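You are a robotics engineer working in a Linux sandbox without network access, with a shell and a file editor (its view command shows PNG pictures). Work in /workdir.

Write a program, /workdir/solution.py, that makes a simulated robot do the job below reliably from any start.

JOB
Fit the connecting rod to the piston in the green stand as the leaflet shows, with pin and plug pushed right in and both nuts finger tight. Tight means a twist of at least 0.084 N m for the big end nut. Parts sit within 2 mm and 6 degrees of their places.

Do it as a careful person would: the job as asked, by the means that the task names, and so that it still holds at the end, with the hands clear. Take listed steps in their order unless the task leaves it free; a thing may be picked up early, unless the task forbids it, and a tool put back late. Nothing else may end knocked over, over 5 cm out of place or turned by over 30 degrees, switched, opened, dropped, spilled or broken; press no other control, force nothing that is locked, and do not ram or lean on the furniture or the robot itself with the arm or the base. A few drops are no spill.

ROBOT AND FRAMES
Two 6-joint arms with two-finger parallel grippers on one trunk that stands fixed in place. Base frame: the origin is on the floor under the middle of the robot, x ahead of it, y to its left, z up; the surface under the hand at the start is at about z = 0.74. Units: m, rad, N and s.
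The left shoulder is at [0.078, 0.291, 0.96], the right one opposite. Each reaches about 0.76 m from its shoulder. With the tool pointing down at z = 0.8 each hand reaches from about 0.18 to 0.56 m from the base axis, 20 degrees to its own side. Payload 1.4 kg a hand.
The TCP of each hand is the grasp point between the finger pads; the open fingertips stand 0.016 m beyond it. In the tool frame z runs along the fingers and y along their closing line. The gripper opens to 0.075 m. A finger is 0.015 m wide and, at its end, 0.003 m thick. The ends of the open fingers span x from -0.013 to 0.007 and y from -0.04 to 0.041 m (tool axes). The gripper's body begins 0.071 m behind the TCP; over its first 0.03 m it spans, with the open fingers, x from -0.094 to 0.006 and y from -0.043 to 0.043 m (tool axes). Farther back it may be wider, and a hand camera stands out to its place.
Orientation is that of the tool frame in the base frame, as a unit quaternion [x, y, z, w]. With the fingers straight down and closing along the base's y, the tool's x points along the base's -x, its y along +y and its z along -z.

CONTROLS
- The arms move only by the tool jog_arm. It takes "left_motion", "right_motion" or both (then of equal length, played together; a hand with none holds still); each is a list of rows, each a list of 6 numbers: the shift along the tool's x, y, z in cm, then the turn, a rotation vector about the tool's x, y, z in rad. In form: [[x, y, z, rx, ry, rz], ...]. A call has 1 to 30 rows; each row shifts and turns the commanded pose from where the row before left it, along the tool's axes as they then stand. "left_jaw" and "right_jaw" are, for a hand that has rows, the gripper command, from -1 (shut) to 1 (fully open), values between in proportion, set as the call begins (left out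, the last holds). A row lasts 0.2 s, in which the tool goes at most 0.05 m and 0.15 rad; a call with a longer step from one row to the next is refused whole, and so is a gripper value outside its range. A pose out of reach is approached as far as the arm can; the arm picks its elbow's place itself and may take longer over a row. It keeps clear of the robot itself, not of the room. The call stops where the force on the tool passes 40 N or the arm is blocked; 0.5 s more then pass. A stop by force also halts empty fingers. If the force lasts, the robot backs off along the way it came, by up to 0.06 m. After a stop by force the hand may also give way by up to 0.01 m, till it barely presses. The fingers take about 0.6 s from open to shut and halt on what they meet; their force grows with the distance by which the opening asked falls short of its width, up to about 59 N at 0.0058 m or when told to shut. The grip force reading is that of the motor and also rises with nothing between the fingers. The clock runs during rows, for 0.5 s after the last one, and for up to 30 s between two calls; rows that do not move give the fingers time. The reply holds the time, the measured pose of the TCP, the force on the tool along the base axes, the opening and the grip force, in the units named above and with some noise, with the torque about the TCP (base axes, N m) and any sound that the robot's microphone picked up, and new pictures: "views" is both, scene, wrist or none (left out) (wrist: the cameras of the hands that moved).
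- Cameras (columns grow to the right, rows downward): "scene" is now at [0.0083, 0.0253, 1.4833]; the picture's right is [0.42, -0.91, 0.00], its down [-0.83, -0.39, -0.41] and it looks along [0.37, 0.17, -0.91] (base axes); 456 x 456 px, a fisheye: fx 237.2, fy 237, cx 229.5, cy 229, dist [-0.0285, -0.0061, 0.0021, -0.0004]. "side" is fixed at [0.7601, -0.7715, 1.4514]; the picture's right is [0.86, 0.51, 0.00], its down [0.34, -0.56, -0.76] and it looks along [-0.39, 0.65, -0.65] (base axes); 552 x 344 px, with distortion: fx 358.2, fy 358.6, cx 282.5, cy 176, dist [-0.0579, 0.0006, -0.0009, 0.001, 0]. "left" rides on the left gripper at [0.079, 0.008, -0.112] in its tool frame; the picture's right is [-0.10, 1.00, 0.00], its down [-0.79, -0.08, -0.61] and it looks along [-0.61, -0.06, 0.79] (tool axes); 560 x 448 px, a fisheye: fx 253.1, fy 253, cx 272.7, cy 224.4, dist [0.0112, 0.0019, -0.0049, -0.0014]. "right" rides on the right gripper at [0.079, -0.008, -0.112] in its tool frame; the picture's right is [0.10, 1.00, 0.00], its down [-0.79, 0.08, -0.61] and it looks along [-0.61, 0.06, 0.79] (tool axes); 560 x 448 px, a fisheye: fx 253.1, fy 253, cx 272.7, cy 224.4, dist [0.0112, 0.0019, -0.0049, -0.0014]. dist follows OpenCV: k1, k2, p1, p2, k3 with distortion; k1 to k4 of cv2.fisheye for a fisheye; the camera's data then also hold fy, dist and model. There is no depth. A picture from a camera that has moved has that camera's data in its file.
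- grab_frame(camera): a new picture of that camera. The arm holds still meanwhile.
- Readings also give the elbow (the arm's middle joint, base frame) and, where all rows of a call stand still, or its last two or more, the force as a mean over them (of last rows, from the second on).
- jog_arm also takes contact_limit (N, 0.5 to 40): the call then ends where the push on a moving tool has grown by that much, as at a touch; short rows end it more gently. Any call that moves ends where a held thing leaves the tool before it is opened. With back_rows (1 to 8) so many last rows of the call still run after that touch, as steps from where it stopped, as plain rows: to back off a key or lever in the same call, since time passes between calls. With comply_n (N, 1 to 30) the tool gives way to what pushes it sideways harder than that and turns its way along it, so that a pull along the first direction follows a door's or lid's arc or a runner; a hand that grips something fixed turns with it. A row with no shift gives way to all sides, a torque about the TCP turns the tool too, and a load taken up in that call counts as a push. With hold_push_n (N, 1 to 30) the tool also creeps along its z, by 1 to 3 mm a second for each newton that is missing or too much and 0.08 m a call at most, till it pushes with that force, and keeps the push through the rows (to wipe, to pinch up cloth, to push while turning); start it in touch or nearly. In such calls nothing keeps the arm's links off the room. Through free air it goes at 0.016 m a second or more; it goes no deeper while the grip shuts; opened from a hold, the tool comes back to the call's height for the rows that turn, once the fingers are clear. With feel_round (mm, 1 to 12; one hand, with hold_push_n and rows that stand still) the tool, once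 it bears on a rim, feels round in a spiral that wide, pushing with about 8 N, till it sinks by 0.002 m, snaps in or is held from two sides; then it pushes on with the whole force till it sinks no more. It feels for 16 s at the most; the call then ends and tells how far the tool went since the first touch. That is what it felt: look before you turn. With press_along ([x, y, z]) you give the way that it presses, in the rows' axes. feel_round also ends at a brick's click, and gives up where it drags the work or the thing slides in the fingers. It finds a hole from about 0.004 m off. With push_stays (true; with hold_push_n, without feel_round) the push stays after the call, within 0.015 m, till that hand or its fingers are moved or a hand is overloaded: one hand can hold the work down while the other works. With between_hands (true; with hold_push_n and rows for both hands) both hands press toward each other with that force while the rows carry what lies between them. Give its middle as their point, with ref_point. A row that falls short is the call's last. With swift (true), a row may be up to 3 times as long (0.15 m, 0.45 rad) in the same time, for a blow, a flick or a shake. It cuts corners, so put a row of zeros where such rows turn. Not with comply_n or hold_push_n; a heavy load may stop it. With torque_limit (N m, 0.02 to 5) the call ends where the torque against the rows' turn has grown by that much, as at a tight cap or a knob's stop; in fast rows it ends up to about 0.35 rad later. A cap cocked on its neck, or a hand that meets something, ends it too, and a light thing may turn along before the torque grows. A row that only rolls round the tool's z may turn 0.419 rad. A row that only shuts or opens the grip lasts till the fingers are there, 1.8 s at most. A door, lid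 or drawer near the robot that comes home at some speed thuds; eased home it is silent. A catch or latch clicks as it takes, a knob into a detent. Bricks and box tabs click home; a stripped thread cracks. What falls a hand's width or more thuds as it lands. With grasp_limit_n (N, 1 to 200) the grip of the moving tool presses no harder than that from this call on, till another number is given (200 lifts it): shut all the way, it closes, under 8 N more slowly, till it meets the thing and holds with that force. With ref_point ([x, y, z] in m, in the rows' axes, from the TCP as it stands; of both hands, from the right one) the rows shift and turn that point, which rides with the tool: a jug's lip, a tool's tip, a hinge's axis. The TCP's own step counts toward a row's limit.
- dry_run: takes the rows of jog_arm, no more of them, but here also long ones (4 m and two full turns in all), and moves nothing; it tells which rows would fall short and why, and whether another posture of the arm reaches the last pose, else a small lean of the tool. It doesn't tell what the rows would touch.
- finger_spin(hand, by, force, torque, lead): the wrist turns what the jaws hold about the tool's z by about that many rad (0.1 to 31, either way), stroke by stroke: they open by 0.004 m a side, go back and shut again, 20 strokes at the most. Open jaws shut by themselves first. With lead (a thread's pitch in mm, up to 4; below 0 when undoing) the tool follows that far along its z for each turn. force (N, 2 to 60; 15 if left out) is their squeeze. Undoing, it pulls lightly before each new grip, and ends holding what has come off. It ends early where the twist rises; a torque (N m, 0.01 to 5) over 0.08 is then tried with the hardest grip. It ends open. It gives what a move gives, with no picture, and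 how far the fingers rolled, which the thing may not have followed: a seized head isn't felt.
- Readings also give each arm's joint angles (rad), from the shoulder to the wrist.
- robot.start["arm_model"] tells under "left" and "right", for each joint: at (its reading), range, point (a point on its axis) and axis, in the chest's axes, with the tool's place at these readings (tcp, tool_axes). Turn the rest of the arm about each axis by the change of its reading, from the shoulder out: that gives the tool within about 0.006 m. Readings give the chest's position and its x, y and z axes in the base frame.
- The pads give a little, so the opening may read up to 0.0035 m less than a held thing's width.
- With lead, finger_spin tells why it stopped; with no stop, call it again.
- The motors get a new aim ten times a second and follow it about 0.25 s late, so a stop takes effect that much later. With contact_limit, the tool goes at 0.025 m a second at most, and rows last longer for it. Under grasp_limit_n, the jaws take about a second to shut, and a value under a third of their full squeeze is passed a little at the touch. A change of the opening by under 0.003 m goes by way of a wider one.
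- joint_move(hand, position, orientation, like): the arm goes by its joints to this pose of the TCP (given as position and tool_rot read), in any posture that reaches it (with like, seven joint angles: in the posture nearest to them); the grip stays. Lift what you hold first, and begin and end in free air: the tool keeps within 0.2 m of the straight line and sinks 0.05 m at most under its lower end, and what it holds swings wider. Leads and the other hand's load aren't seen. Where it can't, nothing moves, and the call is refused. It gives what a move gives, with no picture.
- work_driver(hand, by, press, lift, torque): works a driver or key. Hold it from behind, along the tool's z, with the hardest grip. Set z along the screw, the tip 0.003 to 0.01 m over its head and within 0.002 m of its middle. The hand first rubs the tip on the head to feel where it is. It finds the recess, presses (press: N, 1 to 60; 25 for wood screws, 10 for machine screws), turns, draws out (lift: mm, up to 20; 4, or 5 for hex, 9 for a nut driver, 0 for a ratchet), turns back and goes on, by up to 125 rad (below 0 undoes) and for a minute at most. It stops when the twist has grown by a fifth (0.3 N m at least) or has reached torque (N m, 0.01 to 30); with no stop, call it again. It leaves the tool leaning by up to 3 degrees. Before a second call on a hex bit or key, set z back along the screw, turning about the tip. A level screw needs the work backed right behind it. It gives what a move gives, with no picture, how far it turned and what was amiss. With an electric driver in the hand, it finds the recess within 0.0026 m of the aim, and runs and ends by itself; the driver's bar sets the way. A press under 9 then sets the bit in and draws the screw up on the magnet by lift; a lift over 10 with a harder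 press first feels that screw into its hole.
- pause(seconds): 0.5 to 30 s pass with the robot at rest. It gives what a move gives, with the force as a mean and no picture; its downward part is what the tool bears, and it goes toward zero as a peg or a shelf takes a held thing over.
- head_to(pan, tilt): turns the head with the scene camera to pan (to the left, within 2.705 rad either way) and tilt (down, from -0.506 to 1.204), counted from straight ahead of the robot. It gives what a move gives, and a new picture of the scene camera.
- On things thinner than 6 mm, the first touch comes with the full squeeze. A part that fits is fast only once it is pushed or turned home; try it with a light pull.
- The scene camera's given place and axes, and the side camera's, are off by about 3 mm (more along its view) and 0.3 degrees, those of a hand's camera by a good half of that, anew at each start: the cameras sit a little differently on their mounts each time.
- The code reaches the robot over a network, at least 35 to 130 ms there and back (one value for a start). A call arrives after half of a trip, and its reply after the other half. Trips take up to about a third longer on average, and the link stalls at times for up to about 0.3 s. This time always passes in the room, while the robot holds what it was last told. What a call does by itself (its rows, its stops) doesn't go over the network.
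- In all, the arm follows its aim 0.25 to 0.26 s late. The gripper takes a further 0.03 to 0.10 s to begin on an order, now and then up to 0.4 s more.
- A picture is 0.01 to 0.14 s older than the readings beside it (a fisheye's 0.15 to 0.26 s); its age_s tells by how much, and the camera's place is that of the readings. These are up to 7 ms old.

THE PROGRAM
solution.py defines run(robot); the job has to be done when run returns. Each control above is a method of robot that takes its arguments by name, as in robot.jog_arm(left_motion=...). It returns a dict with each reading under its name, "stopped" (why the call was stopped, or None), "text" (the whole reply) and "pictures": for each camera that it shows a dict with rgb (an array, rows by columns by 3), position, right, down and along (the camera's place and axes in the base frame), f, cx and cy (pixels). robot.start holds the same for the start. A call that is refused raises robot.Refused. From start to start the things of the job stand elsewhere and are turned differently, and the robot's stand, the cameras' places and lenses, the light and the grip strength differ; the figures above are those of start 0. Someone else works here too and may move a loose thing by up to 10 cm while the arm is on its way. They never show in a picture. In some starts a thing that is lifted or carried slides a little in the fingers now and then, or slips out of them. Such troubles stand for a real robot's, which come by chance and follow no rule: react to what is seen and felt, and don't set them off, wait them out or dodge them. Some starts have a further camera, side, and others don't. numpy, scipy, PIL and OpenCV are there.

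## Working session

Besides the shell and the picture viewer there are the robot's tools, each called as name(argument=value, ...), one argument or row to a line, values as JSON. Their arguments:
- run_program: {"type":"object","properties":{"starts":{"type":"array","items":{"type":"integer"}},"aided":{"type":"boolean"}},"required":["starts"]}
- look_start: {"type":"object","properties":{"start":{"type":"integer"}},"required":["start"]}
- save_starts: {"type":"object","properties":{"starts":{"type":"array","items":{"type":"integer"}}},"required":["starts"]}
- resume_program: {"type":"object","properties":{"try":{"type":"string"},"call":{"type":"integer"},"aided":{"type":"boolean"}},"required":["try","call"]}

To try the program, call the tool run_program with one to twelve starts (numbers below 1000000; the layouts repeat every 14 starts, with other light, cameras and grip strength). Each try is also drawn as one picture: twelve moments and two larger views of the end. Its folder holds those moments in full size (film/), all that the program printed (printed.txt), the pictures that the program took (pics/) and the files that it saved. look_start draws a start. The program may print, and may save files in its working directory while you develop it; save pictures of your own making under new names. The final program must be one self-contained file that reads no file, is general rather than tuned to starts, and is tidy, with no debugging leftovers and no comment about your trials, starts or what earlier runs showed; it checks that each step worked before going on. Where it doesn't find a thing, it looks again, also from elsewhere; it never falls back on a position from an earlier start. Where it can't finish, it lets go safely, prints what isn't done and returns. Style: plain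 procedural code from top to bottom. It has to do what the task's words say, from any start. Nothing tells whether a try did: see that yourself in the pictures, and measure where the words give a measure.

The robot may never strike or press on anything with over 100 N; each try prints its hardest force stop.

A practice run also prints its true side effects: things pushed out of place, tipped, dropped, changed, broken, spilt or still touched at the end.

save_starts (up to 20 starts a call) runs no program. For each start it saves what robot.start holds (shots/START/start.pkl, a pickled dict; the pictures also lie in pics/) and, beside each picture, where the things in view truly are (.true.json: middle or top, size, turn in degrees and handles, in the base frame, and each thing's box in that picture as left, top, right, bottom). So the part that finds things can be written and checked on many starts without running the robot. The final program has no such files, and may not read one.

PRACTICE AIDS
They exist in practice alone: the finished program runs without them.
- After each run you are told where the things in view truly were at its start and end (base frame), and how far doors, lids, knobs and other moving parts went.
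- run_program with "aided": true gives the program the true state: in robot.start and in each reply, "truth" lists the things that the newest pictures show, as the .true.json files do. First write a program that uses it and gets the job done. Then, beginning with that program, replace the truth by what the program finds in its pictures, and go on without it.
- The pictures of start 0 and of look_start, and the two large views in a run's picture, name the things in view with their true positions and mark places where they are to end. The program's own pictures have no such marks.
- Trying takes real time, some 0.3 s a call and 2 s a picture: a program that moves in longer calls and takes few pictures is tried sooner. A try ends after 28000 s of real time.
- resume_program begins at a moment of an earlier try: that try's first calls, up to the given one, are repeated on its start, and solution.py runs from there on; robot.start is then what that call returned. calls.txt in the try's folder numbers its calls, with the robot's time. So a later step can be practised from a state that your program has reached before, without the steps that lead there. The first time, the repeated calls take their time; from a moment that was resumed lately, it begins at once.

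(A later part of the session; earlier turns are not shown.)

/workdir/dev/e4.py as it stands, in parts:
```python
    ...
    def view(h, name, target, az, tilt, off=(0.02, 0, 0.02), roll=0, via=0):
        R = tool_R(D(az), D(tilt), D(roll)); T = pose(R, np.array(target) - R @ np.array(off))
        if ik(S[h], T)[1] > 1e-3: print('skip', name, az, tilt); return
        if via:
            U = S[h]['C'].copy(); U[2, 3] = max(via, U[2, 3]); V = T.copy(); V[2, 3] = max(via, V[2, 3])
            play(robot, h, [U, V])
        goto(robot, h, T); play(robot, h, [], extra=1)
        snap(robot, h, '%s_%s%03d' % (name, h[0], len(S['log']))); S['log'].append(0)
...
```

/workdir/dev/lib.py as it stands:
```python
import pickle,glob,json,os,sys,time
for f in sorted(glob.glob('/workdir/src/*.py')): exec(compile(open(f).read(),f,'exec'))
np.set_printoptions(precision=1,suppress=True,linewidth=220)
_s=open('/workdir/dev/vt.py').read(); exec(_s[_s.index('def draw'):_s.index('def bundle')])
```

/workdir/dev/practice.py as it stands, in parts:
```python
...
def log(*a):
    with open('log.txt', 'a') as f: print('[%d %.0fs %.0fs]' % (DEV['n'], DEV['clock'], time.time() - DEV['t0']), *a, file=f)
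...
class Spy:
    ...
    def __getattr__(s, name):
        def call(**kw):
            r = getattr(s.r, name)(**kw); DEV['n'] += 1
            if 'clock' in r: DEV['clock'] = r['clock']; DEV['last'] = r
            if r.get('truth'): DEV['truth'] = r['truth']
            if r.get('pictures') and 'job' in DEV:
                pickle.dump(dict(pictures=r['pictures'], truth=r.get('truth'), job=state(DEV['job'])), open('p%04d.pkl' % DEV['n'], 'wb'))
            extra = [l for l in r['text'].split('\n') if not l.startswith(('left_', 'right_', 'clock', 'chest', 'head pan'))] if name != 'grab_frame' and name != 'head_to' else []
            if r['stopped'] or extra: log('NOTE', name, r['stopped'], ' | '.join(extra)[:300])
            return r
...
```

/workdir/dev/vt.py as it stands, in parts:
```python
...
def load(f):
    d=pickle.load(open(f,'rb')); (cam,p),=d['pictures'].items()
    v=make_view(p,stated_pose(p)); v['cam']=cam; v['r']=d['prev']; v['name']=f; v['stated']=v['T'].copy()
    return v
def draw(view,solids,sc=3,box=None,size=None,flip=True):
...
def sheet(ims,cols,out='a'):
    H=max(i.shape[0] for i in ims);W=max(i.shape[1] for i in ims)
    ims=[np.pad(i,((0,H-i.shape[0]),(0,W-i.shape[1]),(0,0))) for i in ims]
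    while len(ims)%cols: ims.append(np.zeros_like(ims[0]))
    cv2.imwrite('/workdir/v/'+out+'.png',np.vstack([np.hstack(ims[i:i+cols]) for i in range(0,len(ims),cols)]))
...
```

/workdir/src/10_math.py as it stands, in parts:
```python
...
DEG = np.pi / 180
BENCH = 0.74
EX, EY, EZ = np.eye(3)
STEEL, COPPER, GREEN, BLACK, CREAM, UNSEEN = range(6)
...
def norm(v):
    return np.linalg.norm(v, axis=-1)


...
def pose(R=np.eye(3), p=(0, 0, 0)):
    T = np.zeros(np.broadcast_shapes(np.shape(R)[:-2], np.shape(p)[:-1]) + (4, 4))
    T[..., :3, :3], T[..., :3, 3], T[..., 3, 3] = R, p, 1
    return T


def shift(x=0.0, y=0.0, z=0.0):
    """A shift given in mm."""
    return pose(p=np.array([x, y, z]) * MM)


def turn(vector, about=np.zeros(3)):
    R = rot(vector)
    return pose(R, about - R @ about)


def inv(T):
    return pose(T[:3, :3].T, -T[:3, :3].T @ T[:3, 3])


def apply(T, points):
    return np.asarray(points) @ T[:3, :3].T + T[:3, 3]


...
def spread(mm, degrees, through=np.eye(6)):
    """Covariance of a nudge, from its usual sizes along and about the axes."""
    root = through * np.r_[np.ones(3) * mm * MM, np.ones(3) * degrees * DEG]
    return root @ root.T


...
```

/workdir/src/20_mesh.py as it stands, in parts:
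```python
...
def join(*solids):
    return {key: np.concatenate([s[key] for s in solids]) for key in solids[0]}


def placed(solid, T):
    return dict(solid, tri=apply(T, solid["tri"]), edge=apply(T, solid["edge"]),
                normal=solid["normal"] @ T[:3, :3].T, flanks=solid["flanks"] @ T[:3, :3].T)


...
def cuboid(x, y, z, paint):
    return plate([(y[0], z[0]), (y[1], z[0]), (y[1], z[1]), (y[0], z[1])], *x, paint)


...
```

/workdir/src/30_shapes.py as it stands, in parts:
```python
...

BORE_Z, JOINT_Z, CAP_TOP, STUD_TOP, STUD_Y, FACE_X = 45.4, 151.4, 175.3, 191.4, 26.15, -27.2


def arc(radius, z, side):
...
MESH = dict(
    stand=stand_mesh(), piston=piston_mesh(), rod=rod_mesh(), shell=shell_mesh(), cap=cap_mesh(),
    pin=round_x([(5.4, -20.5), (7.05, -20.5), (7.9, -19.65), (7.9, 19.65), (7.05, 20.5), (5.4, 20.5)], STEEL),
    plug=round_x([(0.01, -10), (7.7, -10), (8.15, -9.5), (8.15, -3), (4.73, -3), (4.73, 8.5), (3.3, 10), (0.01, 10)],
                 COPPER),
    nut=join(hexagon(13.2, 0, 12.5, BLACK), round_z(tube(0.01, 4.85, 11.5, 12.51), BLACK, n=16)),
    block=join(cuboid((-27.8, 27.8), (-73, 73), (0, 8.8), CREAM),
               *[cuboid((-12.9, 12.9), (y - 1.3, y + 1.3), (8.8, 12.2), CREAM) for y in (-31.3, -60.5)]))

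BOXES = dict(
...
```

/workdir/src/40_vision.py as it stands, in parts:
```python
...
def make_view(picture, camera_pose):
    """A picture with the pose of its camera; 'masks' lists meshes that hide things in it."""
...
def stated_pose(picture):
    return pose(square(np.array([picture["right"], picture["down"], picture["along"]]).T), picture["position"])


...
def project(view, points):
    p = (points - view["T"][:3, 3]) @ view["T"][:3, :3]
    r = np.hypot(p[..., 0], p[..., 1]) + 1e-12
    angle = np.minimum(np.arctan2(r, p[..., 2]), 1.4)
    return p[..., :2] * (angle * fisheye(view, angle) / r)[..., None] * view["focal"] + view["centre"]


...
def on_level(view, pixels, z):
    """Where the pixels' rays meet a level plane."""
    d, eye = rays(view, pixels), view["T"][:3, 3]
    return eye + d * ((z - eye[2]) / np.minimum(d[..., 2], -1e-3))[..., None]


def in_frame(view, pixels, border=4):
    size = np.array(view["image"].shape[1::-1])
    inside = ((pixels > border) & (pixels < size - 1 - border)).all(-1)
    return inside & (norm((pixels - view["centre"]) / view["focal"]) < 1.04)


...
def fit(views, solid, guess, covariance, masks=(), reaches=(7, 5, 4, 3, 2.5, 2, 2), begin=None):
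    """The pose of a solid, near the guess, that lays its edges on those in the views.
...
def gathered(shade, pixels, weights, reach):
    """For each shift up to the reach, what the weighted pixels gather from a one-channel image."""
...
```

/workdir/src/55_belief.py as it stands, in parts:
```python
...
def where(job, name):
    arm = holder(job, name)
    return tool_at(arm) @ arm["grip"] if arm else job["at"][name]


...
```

run_program(
  starts=[0,1,2,3,4,5,6,7,8,9,10,11],
  aided=true,
)

```text
start 0: the program crashed; ended at 14 s after 10 calls; force stops 0; side effects: none; picture: runs/007_start0/film.png
truly, at the start (base frame, m): connecting rod middle [0.432, 0.104, 0.749], turned -76.0 degrees; gudgeon pin middle [0.45, -0.119, 0.758], turned -76.0 degrees; pin plug middle [0.462, -0.163, 0.758], turned -76.0 degrees; bearing shell middle [0.437, -0.025, 0.75], turned 27.0 degrees; rod cap middle [0.402, 0.307, 0.752], turned -13.0 degrees; big end nut middle [0.645, -0.196, 0.746], turned 20.0 degrees; big end nut middle [0.617, -0.313, 0.746], turned 2.0 degrees; engine piston middle [0.57, 0.0, 0.781], turned -90.0 degrees; pin block middle [0.462, -0.167, 0.747], turned -76.0 degrees
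truly, at the end (base frame, m): connecting rod middle [0.432, 0.104, 0.749], turned -76.0 degrees; gudgeon pin middle [0.45, -0.119, 0.758], turned -76.0 degrees; pin plug middle [0.462, -0.163, 0.758], turned -76.0 degrees; bearing shell middle [0.437, -0.025, 0.75], turned 27.0 degrees; rod cap middle [0.402, 0.307, 0.752], turned -13.0 degrees; big end nut middle [0.645, -0.196, 0.746], turned 20.0 degrees; big end nut middle [0.617, -0.313, 0.746], turned 2.0 degrees
2372
Traceback (most recent call last):
  File "solution.py", line 945, in run
    job['furniture'] = [(job['at']['stand'], ((130, -600, 0), (400, 600, 300))), (job['at']['stand'], ((-300, -600, 0), (400, 600, 30)))]
                         ~~~~~~~~~^^^^^^^^^
KeyError: 'stand'

start 1: the program crashed; ended at 16 s after 10 calls; force stops 0; side effects: none; picture: runs/007_start1/film.png
truly, at the start (base frame, m): connecting rod middle [0.581, 0.2, 0.749], turned -121.0 degrees; gudgeon pin middle [0.436, -0.129, 0.758], turned -91.0 degrees; pin plug middle [0.437, -0.174, 0.758], turned -91.0 degrees; bearing shell middle [0.626, 0.074, 0.75], turned 19.0 degrees; rod cap middle [0.429, -0.03, 0.752], turned 163.0 degrees; big end nut middle [0.684, -0.016, 0.746], turned 102.0 degrees; big end nut middle [0.504, -0.106, 0.746], turned -47.0 degrees; pin block middle [0.435, -0.179, 0.747], turned -91.0 degrees; engine piston middle [0.57, 0.0, 0.781], turned -90.0 degrees
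truly, at the end (base frame, m): connecting rod middle [0.581, 0.2, 0.749], turned -121.0 degrees; gudgeon pin middle [0.436, -0.129, 0.758], turned -91.0 degrees; pin plug middle [0.437, -0.174, 0.758], turned -91.0 degrees; bearing shell middle [0.626, 0.074, 0.75], turned 19.0 degrees; rod cap middle [0.429, -0.03, 0.752], turned 163.0 degrees; big end nut middle [0.684, -0.016, 0.746], turned 102.0 degrees; big end nut middle [0.504, -0.106, 0.746], turned -47.0 degrees
2372
Traceback (most recent call last):
  File "solution.py", line 945, in run
    job['furniture'] = [(job['at']['stand'], ((130, -600, 0), (400, 600, 300))), (job['at']['stand'], ((-300, -600, 0), (400, 600, 30)))]
                         ~~~~~~~~~^^^^^^^^^
KeyError: 'stand'

start 2: the program crashed; ended at 16 s after 10 calls; force stops 0; side effects: none; picture: runs/007_start2/film.png
truly, at the start (base frame, m): connecting rod middle [0.411, 0.254, 0.749], turned -76.0 degrees; gudgeon pin middle [0.365, -0.002, 0.758], turned -65.0 degrees; pin plug middle [0.385, -0.043, 0.758], turned -65.0 degrees; bearing shell middle [0.309, 0.02, 0.75], turned -62.0 degrees; rod cap middle [0.493, 0.14, 0.752], turned 133.0 degrees; big end nut middle [0.551, -0.01, 0.746], turned -55.0 degrees; big end nut middle [0.621, -0.073, 0.746], turned 149.0 degrees; pin block middle [0.386, -0.047, 0.747], turned -65.0 degrees; engine piston middle [0.57, 0.1, 0.781], turned -90.0 degrees
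truly, at the end (base frame, m): connecting rod middle [0.411, 0.254, 0.749], turned -76.0 degrees; gudgeon pin middle [0.365, -0.002, 0.758], turned -65.0 degrees; pin plug middle [0.385, -0.043, 0.758], turned -65.0 degrees; bearing shell middle [0.309, 0.02, 0.75], turned -62.0 degrees; rod cap middle [0.493, 0.14, 0.752], turned 133.0 degrees; big end nut middle [0.551, -0.01, 0.746], turned -55.0 degrees; big end nut middle [0.621, -0.073, 0.746], turned 149.0 degrees
2372
Traceback (most recent call last):
  File "solution.py", line 945, in run
    job['furniture'] = [(job['at']['stand'], ((130, -600, 0), (400, 600, 300))), (job['at']['stand'], ((-300, -600, 0), (400, 600, 30)))]
                         ~~~~~~~~~^^^^^^^^^
KeyError: 'stand'

start 3: the program ran to its end; ended at 33 s after 22 calls; force stops 0; side effects: none; picture: runs/007_start3/film.png
truly, at the start (base frame, m): connecting rod middle [0.7, -0.204, 0.749], turned -167.0 degrees; gudgeon pin middle [0.424, -0.385, 0.758], turned -151.0 degrees; pin plug middle [0.385, -0.408, 0.758], turned -151.0 degrees; bearing shell middle [0.489, -0.236, 0.75], turned 116.0 degrees; rod cap middle [0.523, -0.075, 0.752], turned -8.0 degrees; big end nut middle [0.576, -0.457, 0.746], turned -133.0 degrees; big end nut middle [0.506, -0.475, 0.746], turned 134.0 degrees; pin block middle [0.381, -0.409, 0.747], turned -151.0 degrees; leaflet middle [0.482, -0.719, 0.873], turned -131.0 degrees
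truly, at the end (base frame, m): connecting rod middle [0.7, -0.204, 0.749], turned -167.0 degrees; gudgeon pin middle [0.424, -0.385, 0.758], turned -151.0 degrees; pin plug middle [0.385, -0.408, 0.758], turned -151.0 degrees; bearing shell middle [0.489, -0.236, 0.75], turned 116.0 degrees; rod cap middle [0.523, -0.075, 0.752], turned -8.0 degrees; big end nut middle [0.576, -0.457, 0.746], turned -133.0 degrees; big end nut middle [0.506, -0.475, 0.746], turned 134.0 degrees; engine piston middle [0.545, -0.332, 0.781], turned -135.0 degrees; pin block middle [0.381, -0.409, 0.747], turned -151.0 degrees; leaflet middle [0.482, -0.719, 0.873], turned -131.0 degrees
2372

start 4: the program crashed; ended at 13 s after 10 calls; force stops 0; side effects: none; picture: runs/007_start4/film.png
truly, at the start (base frame, m): connecting rod middle [0.368, 0.232, 0.749], turned -36.0 degrees; gudgeon pin middle [0.422, 0.086, 0.758], turned -33.0 degrees; pin plug middle [0.461, 0.062, 0.758], turned -33.0 degrees; bearing shell middle [0.482, 0.218, 0.75], turned 19.0 degrees; rod cap middle [0.573, 0.408, 0.752], turned -13.0 degrees; big end nut middle [0.719, 0.219, 0.746], turned 84.0 degrees; big end nut middle [0.683, 0.078, 0.746], turned -76.0 degrees; engine piston middle [0.545, 0.262, 0.781], turned -45.0 degrees; pin block middle [0.464, 0.059, 0.747], turned -33.0 degrees
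truly, at the end (base frame, m): connecting rod middle [0.368, 0.232, 0.749], turned -36.0 degrees; gudgeon pin middle [0.422, 0.086, 0.758], turned -33.0 degrees; pin plug middle [0.461, 0.062, 0.758], turned -33.0 degrees; bearing shell middle [0.482, 0.218, 0.75], turned 19.0 degrees; rod cap middle [0.573, 0.408, 0.752], turned -13.0 degrees; big end nut middle [0.719, 0.219, 0.746], turned 84.0 degrees; big end nut middle [0.683, 0.078, 0.746], turned -76.0 degrees
2372
Traceback (most recent call last):
  File "solution.py", line 945, in run
    job['furniture'] = [(job['at']['stand'], ((130, -600, 0), (400, 600, 300))), (job['at']['stand'], ((-300, -600, 0), (400, 600, 30)))]
                         ~~~~~~~~~^^^^^^^^^
KeyError: 'stand'

start 5: the program crashed; ended at 15 s after 10 calls; force stops 0; side effects: none; picture: runs/007_start5/film.png
truly, at the start (base frame, m): connecting rod middle [0.53, 0.142, 0.749], turned -72.0 degrees; gudgeon pin middle [0.436, -0.085, 0.758], turned -87.0 degrees; pin plug middle [0.44, -0.13, 0.758], turned -87.0 degrees; bearing shell middle [0.423, -0.322, 0.75], turned -19.0 degrees; rod cap middle [0.59, 0.316, 0.752], turned -42.0 degrees; big end nut middle [0.493, -0.285, 0.746], turned -155.0 degrees; pin block middle [0.439, -0.134, 0.747], turned -87.0 degrees; engine piston middle [0.57, 0.0, 0.781], turned -90.0 degrees
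truly, at the end (base frame, m): connecting rod middle [0.53, 0.142, 0.749], turned -72.0 degrees; gudgeon pin middle [0.436, -0.085, 0.758], turned -87.0 degrees; pin plug middle [0.44, -0.13, 0.758], turned -87.0 degrees; bearing shell middle [0.423, -0.322, 0.75], turned -19.0 degrees; rod cap middle [0.59, 0.316, 0.752], turned -42.0 degrees; big end nut middle [0.493, -0.285, 0.746], turned -155.0 degrees
2372
Traceback (most recent call last):
  File "solution.py", line 945, in run
    job['furniture'] = [(job['at']['stand'], ((130, -600, 0), (400, 600, 300))), (job['at']['stand'], ((-300, -600, 0), (400, 600, 30)))]
                         ~~~~~~~~~^^^^^^^^^
KeyError: 'stand'

start 6: the program crashed; ended at 13 s after 10 calls; force stops 0; side effects: none; picture: runs/007_start6/film.png
truly, at the start (base frame, m): connecting rod middle [0.565, 0.215, 0.749], turned -83.0 degrees; gudgeon pin middle [0.475, -0.112, 0.758], turned -64.0 degrees; pin plug middle [0.496, -0.152, 0.758], turned -64.0 degrees; bearing shell middle [0.515, -0.25, 0.75], turned 51.0 degrees; rod cap middle [0.469, 0.036, 0.752], turned 44.0 degrees; big end nut middle [0.58, -0.169, 0.746], turned -106.0 degrees; big end nut middle [0.629, -0.317, 0.746], turned 149.0 degrees
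truly, at the end (base frame, m): connecting rod middle [0.565, 0.215, 0.749], turned -83.0 degrees; gudgeon pin middle [0.475, -0.112, 0.758], turned -64.0 degrees; pin plug middle [0.496, -0.152, 0.758], turned -64.0 degrees; bearing shell middle [0.515, -0.25, 0.75], turned 51.0 degrees; rod cap middle [0.469, 0.036, 0.752], turned 44.0 degrees; big end nut middle [0.58, -0.169, 0.746], turned -106.0 degrees; big end nut middle [0.629, -0.317, 0.746], turned 149.0 degrees
2372
Traceback (most recent call last):
  File "solution.py", line 945, in run
    job['furniture'] = [(job['at']['stand'], ((130, -600, 0), (400, 600, 300))), (job['at']['stand'], ((-300, -600, 0), (400, 600, 30)))]
                         ~~~~~~~~~^^^^^^^^^
KeyError: 'stand'

start 7: the program crashed; ended at 14 s after 10 calls; force stops 0; side effects: none; picture: runs/007_start7/film.png
truly, at the start (base frame, m): connecting rod middle [0.487, 0.26, 0.749], turned -97.0 degrees; gudgeon pin middle [0.457, -0.018, 0.758], turned -60.0 degrees; pin plug middle [0.481, -0.056, 0.758], turned -60.0 degrees; bearing shell middle [0.523, 0.087, 0.75], turned 61.0 degrees; rod cap middle [0.437, 0.156, 0.752], turned -84.0 degrees; big end nut middle [0.608, 0.025, 0.746], turned 167.0 degrees; big end nut middle [0.669, -0.094, 0.746], turned 72.0 degrees; pin block middle [0.482, -0.061, 0.747], turned -60.0 degrees; engine piston middle [0.62, 0.15, 0.781], turned -90.0 degrees
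truly, at the end (base frame, m): connecting rod middle [0.487, 0.26, 0.749], turned -97.0 degrees; gudgeon pin middle [0.457, -0.018, 0.758], turned -60.0 degrees; pin plug middle [0.481, -0.056, 0.758], turned -60.0 degrees; bearing shell middle [0.523, 0.087, 0.75], turned 61.0 degrees; rod cap middle [0.437, 0.156, 0.752], turned -84.0 degrees; big end nut middle [0.608, 0.025, 0.746], turned 167.0 degrees; big end nut middle [0.669, -0.094, 0.746], turned 72.0 degrees
2372
Traceback (most recent call last):
  File "solution.py", line 945, in run
    job['furniture'] = [(job['at']['stand'], ((130, -600, 0), (400, 600, 300))), (job['at']['stand'], ((-300, -600, 0), (400, 600, 30)))]
                         ~~~~~~~~~^^^^^^^^^
KeyError: 'stand'

start 8: the program crashed; ended at 15 s after 10 calls; force stops 0; side effects: none; picture: runs/007_start8/film.png
truly, at the start (base frame, m): connecting rod middle [0.507, 0.19, 0.749], turned -105.0 degrees; gudgeon pin middle [0.447, -0.136, 0.758], turned -128.0 degrees; pin plug middle [0.42, -0.173, 0.758], turned -128.0 degrees; bearing shell middle [0.503, -0.012, 0.75], turned -164.0 degrees; rod cap middle [0.404, -0.006, 0.752], turned -28.0 degrees; big end nut middle [0.568, -0.135, 0.746], turned 93.0 degrees; big end nut middle [0.546, -0.205, 0.746], turned -139.0 degrees; engine piston middle [0.57, 0.0, 0.781], turned -90.0 degrees; pin block middle [0.417, -0.175, 0.747], turned -128.0 degrees
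truly, at the end (base frame, m): connecting rod middle [0.507, 0.19, 0.749], turned -105.0 degrees; gudgeon pin middle [0.447, -0.136, 0.758], turned -128.0 degrees; pin plug middle [0.42, -0.173, 0.758], turned -128.0 degrees; bearing shell middle [0.503, -0.012, 0.75], turned -164.0 degrees; rod cap middle [0.404, -0.006, 0.752], turned -28.0 degrees; big end nut middle [0.568, -0.135, 0.746], turned 93.0 degrees; big end nut middle [0.546, -0.205, 0.746], turned -139.0 degrees
2372
Traceback (most recent call last):
  File "solution.py", line 945, in run
    job['furniture'] = [(job['at']['stand'], ((130, -600, 0), (400, 600, 300))), (job['at']['stand'], ((-300, -600, 0), (400, 600, 30)))]
                         ~~~~~~~~~^^^^^^^^^
KeyError: 'stand'

start 9: the program crashed; ended at 14 s after 10 calls; force stops 0; side effects: none; picture: runs/007_start9/film.png
truly, at the start (base frame, m): connecting rod middle [0.668, 0.229, 0.749], turned -100.0 degrees; gudgeon pin middle [0.347, -0.01, 0.758], turned -74.0 degrees; pin plug middle [0.361, -0.053, 0.758], turned -74.0 degrees; bearing shell middle [0.484, -0.006, 0.75], turned -88.0 degrees; rod cap middle [0.454, 0.188, 0.752], turned -21.0 degrees; big end nut middle [0.523, -0.089, 0.746], turned -86.0 degrees; big end nut middle [0.521, -0.161, 0.746], turned -56.0 degrees; pin block middle [0.361, -0.058, 0.747], turned -74.0 degrees; engine piston middle [0.57, 0.1, 0.781], turned -90.0 degrees
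truly, at the end (base frame, m): connecting rod middle [0.668, 0.229, 0.749], turned -100.0 degrees; gudgeon pin middle [0.347, -0.01, 0.758], turned -74.0 degrees; pin plug middle [0.361, -0.053, 0.758], turned -74.0 degrees; bearing shell middle [0.484, -0.006, 0.75], turned -88.0 degrees; rod cap middle [0.454, 0.188, 0.752], turned -21.0 degrees; big end nut middle [0.521, -0.161, 0.746], turned -56.0 degrees
2372
Traceback (most recent call last):
  File "solution.py", line 945, in run
    job['furniture'] = [(job['at']['stand'], ((130, -600, 0), (400, 600, 300))), (job['at']['stand'], ((-300, -600, 0), (400, 600, 30)))]
                         ~~~~~~~~~^^^^^^^^^
KeyError: 'stand'

start 10: the program crashed; ended at 15 s after 10 calls; force stops 0; side effects: none; picture: runs/007_start10/film.png
truly, at the start (base frame, m): connecting rod middle [0.459, 0.091, 0.749], turned -107.0 degrees; gudgeon pin middle [0.407, -0.115, 0.758], turned -79.0 degrees; pin plug middle [0.418, -0.159, 0.758], turned -79.0 degrees; bearing shell middle [0.539, -0.11, 0.75], turned -47.0 degrees; rod cap middle [0.54, 0.319, 0.752], turned -155.0 degrees; big end nut middle [0.62, -0.187, 0.746], turned 132.0 degrees; big end nut middle [0.556, -0.237, 0.746], turned -108.0 degrees; pin block middle [0.417, -0.163, 0.747], turned -79.0 degrees; engine piston middle [0.62, -0.05, 0.781], turned -90.0 degrees
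truly, at the end (base frame, m): connecting rod middle [0.459, 0.091, 0.749], turned -107.0 degrees; gudgeon pin middle [0.407, -0.115, 0.758], turned -79.0 degrees; pin plug middle [0.418, -0.159, 0.758], turned -79.0 degrees; bearing shell middle [0.539, -0.11, 0.75], turned -47.0 degrees; rod cap middle [0.54, 0.319, 0.752], turned -155.0 degrees; big end nut middle [0.62, -0.187, 0.746], turned 132.0 degrees; big end nut middle [0.556, -0.237, 0.746], turned -108.0 degrees
2372
Traceback (most recent call last):
  File "solution.py", line 945, in run
    job['furniture'] = [(job['at']['stand'], ((130, -600, 0), (400, 600, 300))), (job['at']['stand'], ((-300, -600, 0), (400, 600, 30)))]
                         ~~~~~~~~~^^^^^^^^^
KeyError: 'stand'

start 11: the program crashed; ended at 14 s after 10 calls; force stops 0; side effects: none; picture: runs/007_start11/film.png
truly, at the start (base frame, m): connecting rod middle [0.543, 0.168, 0.749], turned -82.0 degrees; gudgeon pin middle [0.41, -0.054, 0.758], turned -70.0 degrees; pin plug middle [0.427, -0.095, 0.758], turned -70.0 degrees; bearing shell middle [0.55, -0.166, 0.75], turned 14.0 degrees; rod cap middle [0.689, 0.225, 0.752], turned 160.0 degrees; big end nut middle [0.638, -0.143, 0.746], turned 31.0 degrees; big end nut middle [0.517, -0.16, 0.746], turned 56.0 degrees
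truly, at the end (base frame, m): connecting rod middle [0.543, 0.168, 0.749], turned -82.0 degrees; gudgeon pin middle [0.41, -0.054, 0.758], turned -70.0 degrees; pin plug middle [0.427, -0.095, 0.758], turned -70.0 degrees; bearing shell middle [0.55, -0.166, 0.75], turned 14.0 degrees; rod cap middle [0.689, 0.225, 0.752], turned 160.0 degrees; big end nut middle [0.638, -0.143, 0.746], turned 31.0 degrees; big end nut middle [0.517, -0.16, 0.746], turned 56.0 degrees
2372
Traceback (most recent call last):
  File "solution.py", line 945, in run
    job['furniture'] = [(job['at']['stand'], ((130, -600, 0), (400, 600, 300))), (job['at']['stand'], ((-300, -600, 0), (400, 600, 30)))]
                         ~~~~~~~~~^^^^^^^^^
KeyError: 'stand'
```

```bash
cd /workdir/dev; cat > t2.py <<'E'
from lib import *
ims=[]
for s,k in ((3,10),(4,10),(6,10),(11,10),(9,10),(5,10)):
    d=pickle.load(open(f'../runs/007_start{s}/p{k:04d}.pkl','rb')); p=d['pictures']['scene']
    ims.append(cv2.resize(p['rgb'][120:330,70:390,::-1],None,fx=2,fy=2,interpolation=cv2.INTER_CUBIC))
sheet(ims,2)
E
python3 t2.py; cut -c1-200 ../runs/007_start3/log.txt | head
```

```text
[3 4s 4s] NOTE jog_arm None left joints allow a turn about the tool's z of: [2.094, -2.094]
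[4 7s 6s] NOTE jog_arm None right joints allow a turn about the tool's z of: [2.094, -2.094]
[11 17s 29s] NOTE jog_arm None right joints allow a turn about the tool's z of: [2.094, -2.094]
[12 17s 31s] connecting rod 35
[13 19s 33s] NOTE jog_arm None right joints allow a turn about the tool's z of: [2.094, -2.094]
[14 19s 37s] bearing shell 5
[15 21s 39s] NOTE jog_arm None right joints allow a turn about the tool's z of: [2.094, -2.094]
[16 21s 41s] rod cap 15
[16 21s 41s] no view big end nut
[17 26s 45s] NOTE jog_arm None right joints allow a turn about the tool's z of: [2.094, -2.094]
```

View /workdir/v/a.png

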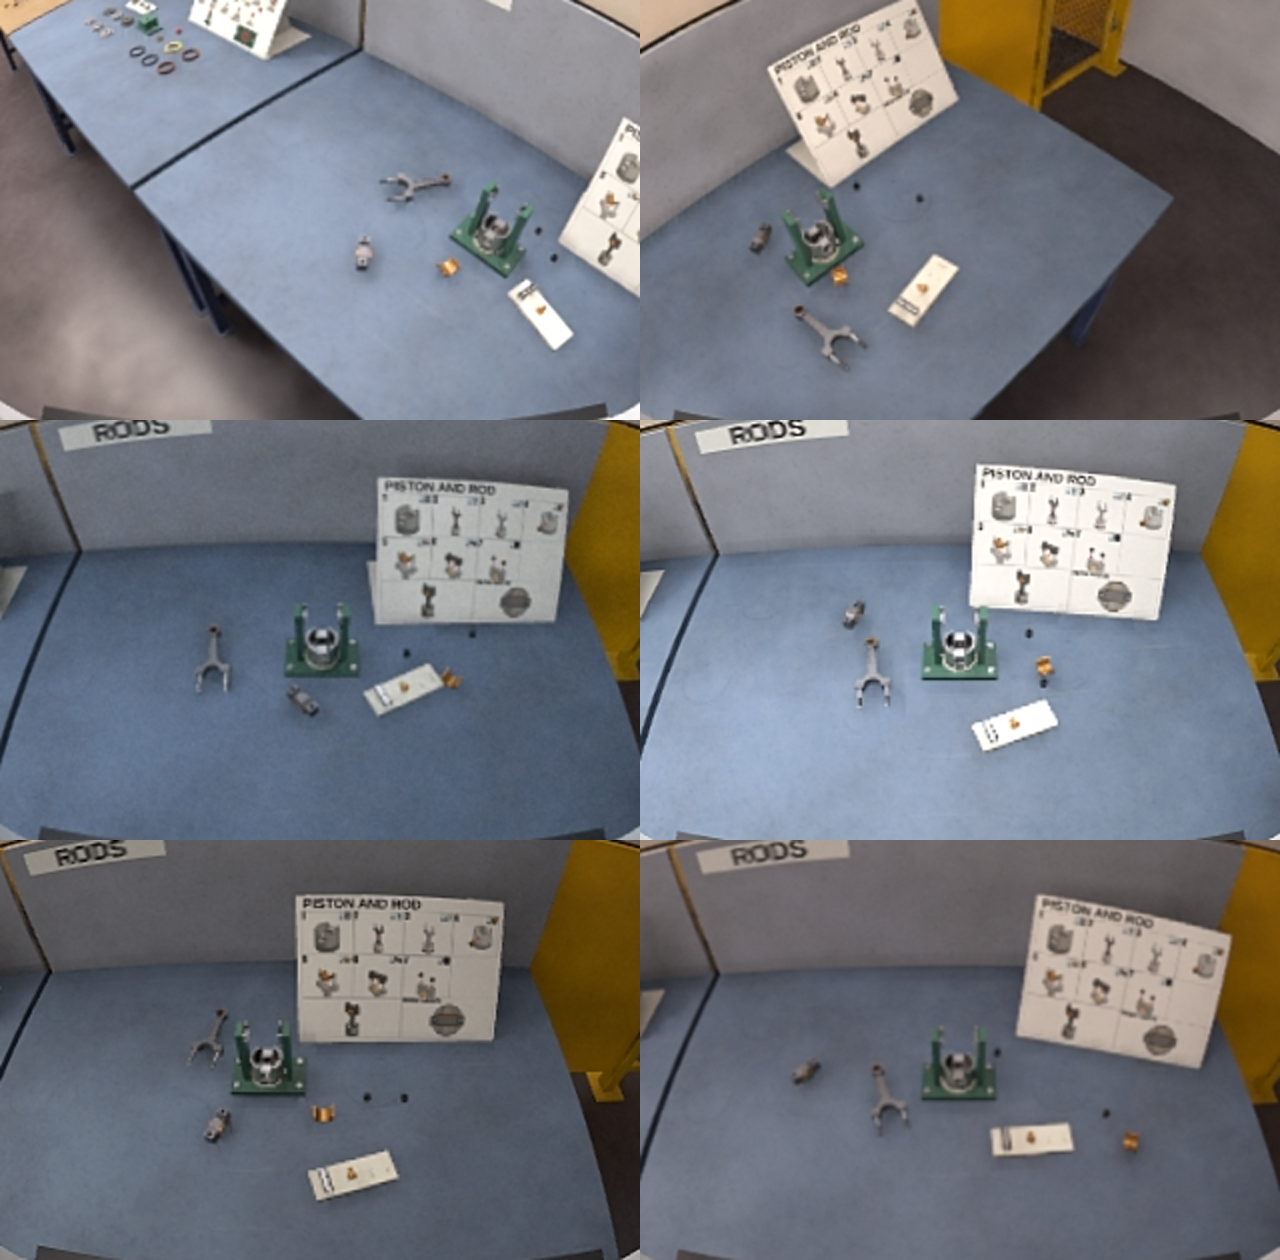

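```bash
cd /workdir; python3 - <<'E'
s=open('src/30_shapes.py').read()
s=s.replace('''for y in (-31.3, -60.5)]))
''','''for y in (-31.3, -60.5)]),
    leaflet=placed(cuboid((0, 3), (-210, 210), (0, 297), CREAM), LEAFLET_LEAN))
''')
s=s.replace('''26.15, -27.2
''','''26.15, -27.2
LEAFLET_LEAN = turn(EY * 28 * DEG)
''')
open('src/30_shapes.py','w').write(s)
s=open('dev/practice.py').read()
s=s.replace("'head pan'))]","'head pan', 'left joints allow', 'right joints allow')) and l]")
open('dev/practice.py','w').write(s)
E
cat > src/45_spot.py <<'E'
# ---------------------------------------------------------------- spotting things on the bench by colour and outline

PAINT = dict(stand=GREEN, leaflet=CREAM, block=CREAM, rod=STEEL, cap=STEEL, pin=STEEL, shell=COPPER, plug=COPPER,
             nut=BLACK)

# The ways in which each thing can rest on the bench, the usual one first, and the turn after which each repeats.
ON_END, UPSIDE_DOWN = turn(-EY * 90 * DEG), turn(EX * 180 * DEG)
RESTS = dict(
    stand=[(shift(), 180)], leaflet=[(shift(), 360)], block=[(shift(), 180)], rod=[(shift(z=9.3) @ ON_END, 360)],
    cap=[(shift(), 180), (shift(z=12.5) @ ON_END, 360), (shift(z=23.8) @ UPSIDE_DOWN, 180)],
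    shell=[(shift(z=20), 180), (shift(z=12.5) @ ON_END, 360), (UPSIDE_DOWN, 180)],
    pin=[(shift(z=7.9), 180)], plug=[(shift(z=8.1), 360), (shift(z=10) @ ON_END, 15)],
    nut=[(shift(), 60), (shift(z=6.5) @ turn(EX * 90 * DEG), 180)])


def silhouette(view, solid, border=0):
    """A mask of the pixels that a placed solid covers, and where its corner lies in the picture."""
    front = ((solid["tri"][:, 0] - view["T"][:3, 3]) * solid["normal"]).sum(1) < 0
    corners = project(view, solid["tri"][front])
    low = np.floor(corners.min((0, 1))).astype(int) - border
    count = np.zeros(2 * (np.ceil(corners.max((0, 1))).astype(int) + border + 1 - low)[::-1], np.int16)
    for triangle, sign in zip(np.int32((corners - low + 0.25) * 32), solid["sign"][front]):
        count += cv2.fillConvexPoly(np.zeros_like(count), triangle, int(sign), shift=4)
    return cv2.resize(np.float32(count > 0), None, fx=0.5, fy=0.5, interpolation=cv2.INTER_AREA) > 0.6, low


def covered(view, solids, border):
    """A mask of the whole picture: the pixels on or near these solids."""
    mask = np.zeros(view["image"].shape[:2], np.uint8)
    for solid in solids:
        ahead = ((solid["tri"] - view["T"][:3, 3]) @ view["T"][:3, 2] > 0.02).all(1)
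        for triangle in project(view, solid["tri"][ahead]):
            cv2.fillConvexPoly(mask, np.int32(triangle * 16), 1, shift=4)
    return cv2.dilate(mask, np.ones((2 * border + 1,) * 2, np.uint8)) > 0


def paint_maps(view, known, middle, radius):
    """How much each pixel looks like each paint and like bare bench, near a place and apart from known solids."""
    pixels = np.moveaxis(np.indices(view["image"].shape[:2])[::-1], 0, -1).astype(float)
    free = in_frame(view, pixels) & ~covered(view, known, 1) & ~covered(view, view["masks"], 4)
    free &= norm(on_level(view, pixels, BENCH) - middle) < radius
    r, g, b = np.moveaxis(np.log(cv2.GaussianBlur(view["image"], (0, 0), 0.6) + 6), -1, 0)
    light, warm, green = (r + g + b) / 3, r - b, g - (r + b) / 2
    bare = free & (warm <= np.percentile(warm[free], 45) + 0.05) if free.any() else ~free
    near = cv2.GaussianBlur(np.float32(bare), (0, 0), 14) + 1e-4
    light, warm, green = (x - np.median(x[bare]) for x in (light, warm, green))
    light, warm = (x - cv2.GaussianBlur(np.float32(x * bare), (0, 0), 14) / near for x in (light, warm))

    def ramp(x, low, high):
        return np.float32(np.clip((x - low) / (high - low), 0, 1))

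    copper, leafy = ramp(warm, 0.55, 0.9), ramp(green, 0.1, 0.25) * ramp(warm, 0.6, 0.4)
    maps = {GREEN: leafy, COPPER: copper, BLACK: ramp(light, -0.2, -0.6) * (1 - leafy) * (1 - copper),
            CREAM: ramp(light, 0.1, 0.3) * ramp(warm, 0.1, 0.25), STEEL: ramp(warm, 0.07, 0.2) * (1 - leafy)}
    bench = ramp(np.abs(light), 0.4, 0.2) * ramp(warm, 0.2, 0.07)
    return {paint: shade * free for paint, shade in maps.items()}, np.where(free, bench, np.float32(0.6))


def spot(view, sort, known, middle, radius, rests):
    """Likely resting poses of a sort of thing near a place, best first, each with a score up to 1."""
    maps, bench = paint_maps(view, known, middle, radius)
    shade, solid, found = maps[PAINT[sort]], MESH[sort], []
    size = np.sort(np.ptp(solid["edge"], axis=(0, 1))) * view["focal"][0] / norm(view["T"][:3, 3] - middle)
    heat = cv2.GaussianBlur(shade, (0, 0), size[1] / 4)
    rim = int(np.clip(size[0] / 4, 2, 6))
    for _ in range(6):
        _, peak, _, pixel = cv2.minMaxLoc(heat)
        cv2.circle(heat, pixel, int(0.6 * size[2] + 2), 0, -1)
        if peak < 0.12:
            break
        tried = []
        for rest, period in rests:
            for yaw in np.arange(0, period, 10) * DEG:
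                T = turn(EZ * yaw) @ rest
                centre = (apply(T, solid["edge"]).min((0, 1)) + apply(T, solid["edge"]).max((0, 1))) / 2
                T[:3, 3] += on_level(view, np.array(pixel), BENCH + centre[2]) - centre
                inside, low = silhouette(view, placed(solid, T), rim + 1)
                ring = cv2.dilate(np.uint8(inside), np.ones((2 * rim + 1,) * 2, np.uint8)) > inside
                if not inside.any():
                    continue
                reach = int(0.35 * size[2] + 2)
                a, b = (gathered(image, np.argwhere(mask)[:, ::-1] + low, 1 / mask.sum(), reach)
                        for image, mask in ((shade, inside), (0.5 * (bench + 1 - shade), ring)))
                _, score, _, at = cv2.minMaxLoc(a + b - 1)
                ends = on_level(view, np.array([pixel, np.add(pixel, at) - reach]), BENCH + centre[2])
                tried.append((score, pose(p=ends[1] - ends[0]) @ T))
        found += sorted(tried, key=lambda entry: -entry[0])[:1]
    return sorted(found, key=lambda entry: -entry[0])


E
cat > dev/t3.py <<'E'
from lib import *
ims=[]
for s in range(12):
    d=pickle.load(open(f'../runs/007_start{s}/p{ {3:6}.get(s,10):04d}.pkl','rb')); p=d['pictures']['scene']; v=make_view(p,stated_pose(p))
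    known=[]; mid=np.array([.4,0,BENCH]); rad=.55; out=[]; t0=time.time()
    for sort in ('stand','leaflet','block','rod','shell','cap','nut','nut'):
        f=spot(v,sort,known,mid,rad if sort!='leaflet' else 1.1,RESTS[sort][:1])
        if not f: out.append(sort+' none'); continue
        T,I,sc=fit([v],MESH[sort],f[0][1],spread([10,10,.01],[.01,.01,8]),known,reaches=(3,2.5,2,2) if sort!='leaflet' else (9,7,5,4,3,2))
        known.append(placed(MESH[sort],T))
        if sort=='stand': known.append(placed(MESH['piston'],T)); mid=T[:3,3]; rad=.45
        out.append('%s %.2f(%.2f)/%.2f'%(sort[:3],f[0][0],f[1][0] if len(f)>1 else 0,sc))
        if sort=='stand': out.append('%s %.0f'%(T[:2,3]*1e3,np.degrees(np.arctan2(T[1,0],T[0,0]))))
    print(s,'%.0fs'%(time.time()-t0),' '.join(out))
    ims.append(draw(v,known,box=(130,130,380,300),sc=1.7,flip=False))
sheet(ims,3)
E
cd dev; python3 t3.py
```

```text
0 1s sta 0.34(0.21)/0.75 [565.6   8.5] 0 lea 0.42(0.27)/0.80 blo 0.72(0.69)/0.83 rod 0.32(0.26)/0.16 she 0.41(0.00)/0.81 cap 0.33(0.29)/0.29 nut 0.64(0.49)/0.74 nut 0.49(0.36)/0.81
1 1s sta 0.23(0.00)/0.64 [577.1  -0.2] 0 lea 0.32(0.25)/0.60 blo 0.76(0.68)/0.76 rod 0.34(0.29)/0.36 she 0.34(-0.02)/0.77 cap 0.32(0.30)/0.36 nut 0.51(0.30)/0.30 nut 0.34(0.30)/0.29
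2 1s sta 0.20(0.00)/0.68 [571.5  98.4] -1 lea 0.42(0.36)/0.60 blo 0.72(0.71)/0.81 rod 0.29(0.28)/0.47 she 0.41(-0.16)/0.83 cap 0.33(0.33)/0.44 nut 0.59(0.45)/0.84 nut 0.46(0.35)/0.80
3 1s sta 0.34(0.31)/0.71 [ 552.6 -345.5] 136 lea 0.26(0.06)/0.52 blo 0.75(0.73)/0.87 rod 0.33(0.26)/0.33 she 0.22(-0.23)/0.62 cap 0.29(0.28)/0.04 nut 0.31(0.30)/0.59 nut 0.32(0.30)/0.14
4 1s sta 0.34(0.33)/0.73 [543.8 269.2] 45 lea 0.35(0.24)/0.51 blo 0.78(0.72)/0.81 rod 0.36(0.24)/0.45 she 0.35(0.00)/0.71 cap 0.31(0.31)/0.25 nut 0.29(0.29)/0.14 nut 0.36(0.29)/0.07
5 1s sta 0.33(0.22)/0.71 [569.8   3.1] -0 lea 0.36(0.23)/0.75 blo 0.65(0.63)/0.82 rod 0.32(0.27)/0.12 she 0.37(0.00)/0.77 cap 0.34(0.29)/0.10 nut 0.52(0.48)/0.82 nut 0.48(0.39)/0.78
6 1s sta 0.33(0.21)/0.69 [578.1  -3.5] -1 lea 0.42(0.27)/0.55 blo 0.73(0.61)/0.77 rod 0.37(0.34)/0.16 she 0.32(0.00)/0.53 cap 0.30(0.30)/0.04 nut 0.64(0.58)/0.83 nut 0.59(0.33)/0.62
7 1s sta 0.27(0.00)/0.71 [624.2 151.7] 0 lea 0.45(0.31)/0.60 blo 0.82(0.76)/0.80 rod 0.47(0.38)/0.68 she 0.34(-0.20)/0.70 cap 0.58(0.38)/0.65 nut 0.55(0.50)/0.87 nut 0.50(0.16)/0.92
8 1s sta 0.27(0.23)/0.74 [576.7   3.3] -0 lea 0.45(0.32)/0.79 blo 0.73(0.71)/0.85 rod 0.35(0.27)/0.18 she 0.36(0.00)/0.80 cap 0.35(0.29)/0.19 nut 0.73(0.70)/0.81 nut 0.70(0.29)/0.85
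9 1s sta 0.30(0.00)/0.69 [579.9 100.8] -1 lea 0.41(0.33)/0.64 blo 0.76(0.68)/0.82 rod 0.31(0.28)/0.32 she 0.38(0.06)/0.61 cap 0.31(0.30)/0.39 nut 0.67(0.62)/0.88 nut 0.63(0.41)/0.90
10 1s sta 0.30(0.28)/0.73 [619.5 -48.4] -0 lea 0.37(0.26)/0.78 blo 0.73(0.70)/0.83 rod 0.53(0.44)/0.75 she 0.34(0.00)/0.82 cap 0.56(0.51)/0.72 nut 0.60(0.56)/0.84 nut 0.56(0.24)/0.80
11 1s sta 0.29(0.23)/0.77 [571.8   1.4] 1 lea 0.41(0.31)/0.63 blo 0.70(0.68)/0.82 rod 0.29(0.27)/0.39 she 0.32(-0.19)/0.81 cap 0.34(0.32)/0.42 nut 0.74(0.59)/0.86 nut 0.59(0.45)/0.82
```

```bash
cd /workdir; python3 - <<'E'
s=open('src/45_spot.py').read()
s=s.replace('''def paint_maps(view, known, middle, radius):
    """How much each pixel looks like each paint and like bare bench, near a place and apart from known solids."""''','''def paint_maps(view, known, area):
    """How much each pixel looks like each paint and like bare bench, within an area and apart from known solids.

    An area is a pose on the bench and half its length and width."""''')
s=s.replace("    free &= norm(on_level(view, pixels, BENCH) - middle) < radius\n","    free &= (np.abs(apply(inv(area[0]), on_level(view, pixels, BENCH))[..., :2]) < area[1]).all(-1)\n")
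s=s.replace("np.where(free, bench, np.float32(0.6))","np.where(free, bench, np.float32(0.1))")
s=s.replace('''def spot(view, sort, known, middle, radius, rests):
    """Likely resting poses of a sort of thing near a place, best first, each with a score up to 1."""
    maps, bench = paint_maps(view, known, middle, radius)''','''def spot(view, sort, known, area, rests):
    """Likely resting poses of a sort of thing in an area, best first, each with a score up to 1."""
    maps, bench = paint_maps(view, known, area)''')
s=s.replace('norm(view["T"][:3, 3] - middle)','norm((view["T"] - area[0])[:3, 3])')
s=s.replace('''                inside, low = silhouette(view, placed(solid, T), rim + 1)
                ring = cv2.dilate(np.uint8(inside), np.ones((2 * rim + 1,) * 2, np.uint8)) > inside
''','''                inside, low = silhouette(view, placed(solid, T), rim + 2)
                ring = grown(inside, rim + 1) & ~grown(inside, 1)
''')
s=s.replace("cv2.minMaxLoc(a + b - 1)","cv2.minMaxLoc(a * b * b)")
s=s.replace("    return cv2.dilate(mask, np.ones((2 * border + 1,) * 2, np.uint8)) > 0\n","    return grown(mask, border)\n")
s=s.replace('''def silhouette(''','''def grown(mask, border):
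    return cv2.dilate(np.uint8(mask), np.ones((2 * border + 1,) * 2, np.uint8)) > 0


def silhouette(''')
open('src/45_spot.py','w').write(s)
s=open('dev/t3.py').read()
s=s.replace("mid=np.array([.4,0,BENCH]); rad=.55;","area=(shift(500,0,740),(.3,.5));")
s=s.replace("mid,rad if sort!='leaflet' else 1.1,","area if sort!='leaflet' else (ST@shift(600,0),(.5,1.)),")
s=s.replace("mid=T[:3,3]; rad=.45","ST=T if T[:2,0]@T[:2,3]>0 else T@turn(EZ*np.pi); area=(ST@shift(-70),(.29,.48))")
open('dev/t3.py','w').write(s)
E
cd dev; python3 t3.py
```

```text
0 1s sta 0.36(0.35)/0.75 [565.6   8.5] 0 lea 0.38(0.29)/0.80 blo 0.88(0.81)/0.83 rod 0.67(0.32)/0.72 she 0.59(0.00)/0.81 cap 0.67(0.00)/0.67 nut 0.66(0.49)/0.74 nut 0.49(0.13)/0.80
1 1s sta 0.27(0.00)/0.64 [577.1  -0.2] 0 lea 0.21(0.21)/0.64 blo 0.92(0.87)/0.76 rod 0.64(0.32)/0.69 she 0.35(0.00)/0.79 cap 0.65(0.21)/0.66 nut 0.64(0.50)/0.76 nut 0.50(0.29)/0.88
2 1s sta 0.24(0.18)/0.68 [571.5  98.4] -1 lea 0.42(0.40)/0.76 blo 0.84(0.81)/0.81 rod 0.60(0.29)/0.61 she 0.53(0.00)/0.83 cap 0.48(0.00)/0.43 nut 0.63(0.45)/0.84 nut 0.46(0.10)/0.80
3 2s sta 0.36(0.36)/0.70 [ 552.7 -345.4] 136 lea 0.34(0.34)/0.53 blo 0.87(0.86)/0.87 rod 0.24(0.22)/0.13 she 0.40(0.00)/0.68 cap 0.14(0.14)/0.28 nut 0.04(0.04)/0.37 nut 0.07(0.06)/0.45
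4 2s sta 0.35(0.32)/0.60 [537.6 266.1] 36 lea 0.36(0.30)/0.84 blo 0.91(0.87)/0.81 rod 0.67(0.25)/0.72 she 0.32(0.00)/0.68 cap 0.23(0.20)/0.35 nut 0.02(0.00)/0.74 nut 0.02(0.00)/0.11
5 2s sta 0.35(0.34)/0.72 [569.9   3. ] -0 lea 0.21(0.20)/0.28 blo 0.80(0.78)/0.82 rod 0.66(0.34)/0.67 she 0.56(0.00)/0.77 cap 0.26(0.20)/0.38 nut 0.48(0.45)/0.78 nut 0.45(0.44)/0.45
6 2s sta 0.35(0.34)/0.69 [578.1  -3.5] -1 lea 0.24(0.19)/0.35 blo 0.63(0.48)/0.76 rod 0.68(0.33)/0.62 she 0.38(0.00)/0.53 cap 0.77(0.51)/0.57 nut 0.59(0.35)/0.62 nut 0.35(0.00)/0.83
7 1s sta 0.26(0.25)/0.66 [623.6 151.6] 2 lea 0.32(0.31)/0.77 blo 0.93(0.89)/0.80 rod 0.56(0.32)/0.68 she 0.52(0.00)/0.70 cap 0.69(0.00)/0.69 nut 0.56(0.52)/0.87 nut 0.52(0.00)/0.92
8 2s sta 0.31(0.30)/0.74 [576.7   3.3] -0 lea 0.26(0.21)/0.67 blo 0.85(0.85)/0.85 rod 0.63(0.34)/0.61 she 0.37(0.00)/0.80 cap 0.77(0.15)/0.61 nut 0.75(0.71)/0.81 nut 0.72(0.14)/0.85
9 2s sta 0.32(0.20)/0.69 [579.9 100.8] -1 lea 0.23(0.23)/0.43 blo 0.88(0.85)/0.82 rod 0.63(0.32)/0.67 she 0.57(0.03)/0.61 cap 0.26(0.25)/0.27 nut 0.70(0.65)/0.88 nut 0.65(0.41)/0.90
10 1s sta 0.29(0.29)/0.61 [610.8 -47.5] -0 lea 0.28(0.26)/0.79 blo 0.85(0.81)/0.83 rod 0.64(0.30)/0.75 she 0.40(0.00)/0.82 cap 0.69(0.41)/0.72 nut 0.61(0.58)/0.84 nut 0.59(0.00)/0.80
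11 1s sta 0.31(0.30)/0.77 [571.8   1.4] 1 lea 0.38(0.28)/0.73 blo 0.78(0.74)/0.82 rod 0.59(0.41)/0.67 she 0.46(0.00)/0.81 cap 0.65(0.00)/0.65 nut 0.74(0.53)/0.86 nut 0.53(0.00)/0.82
```

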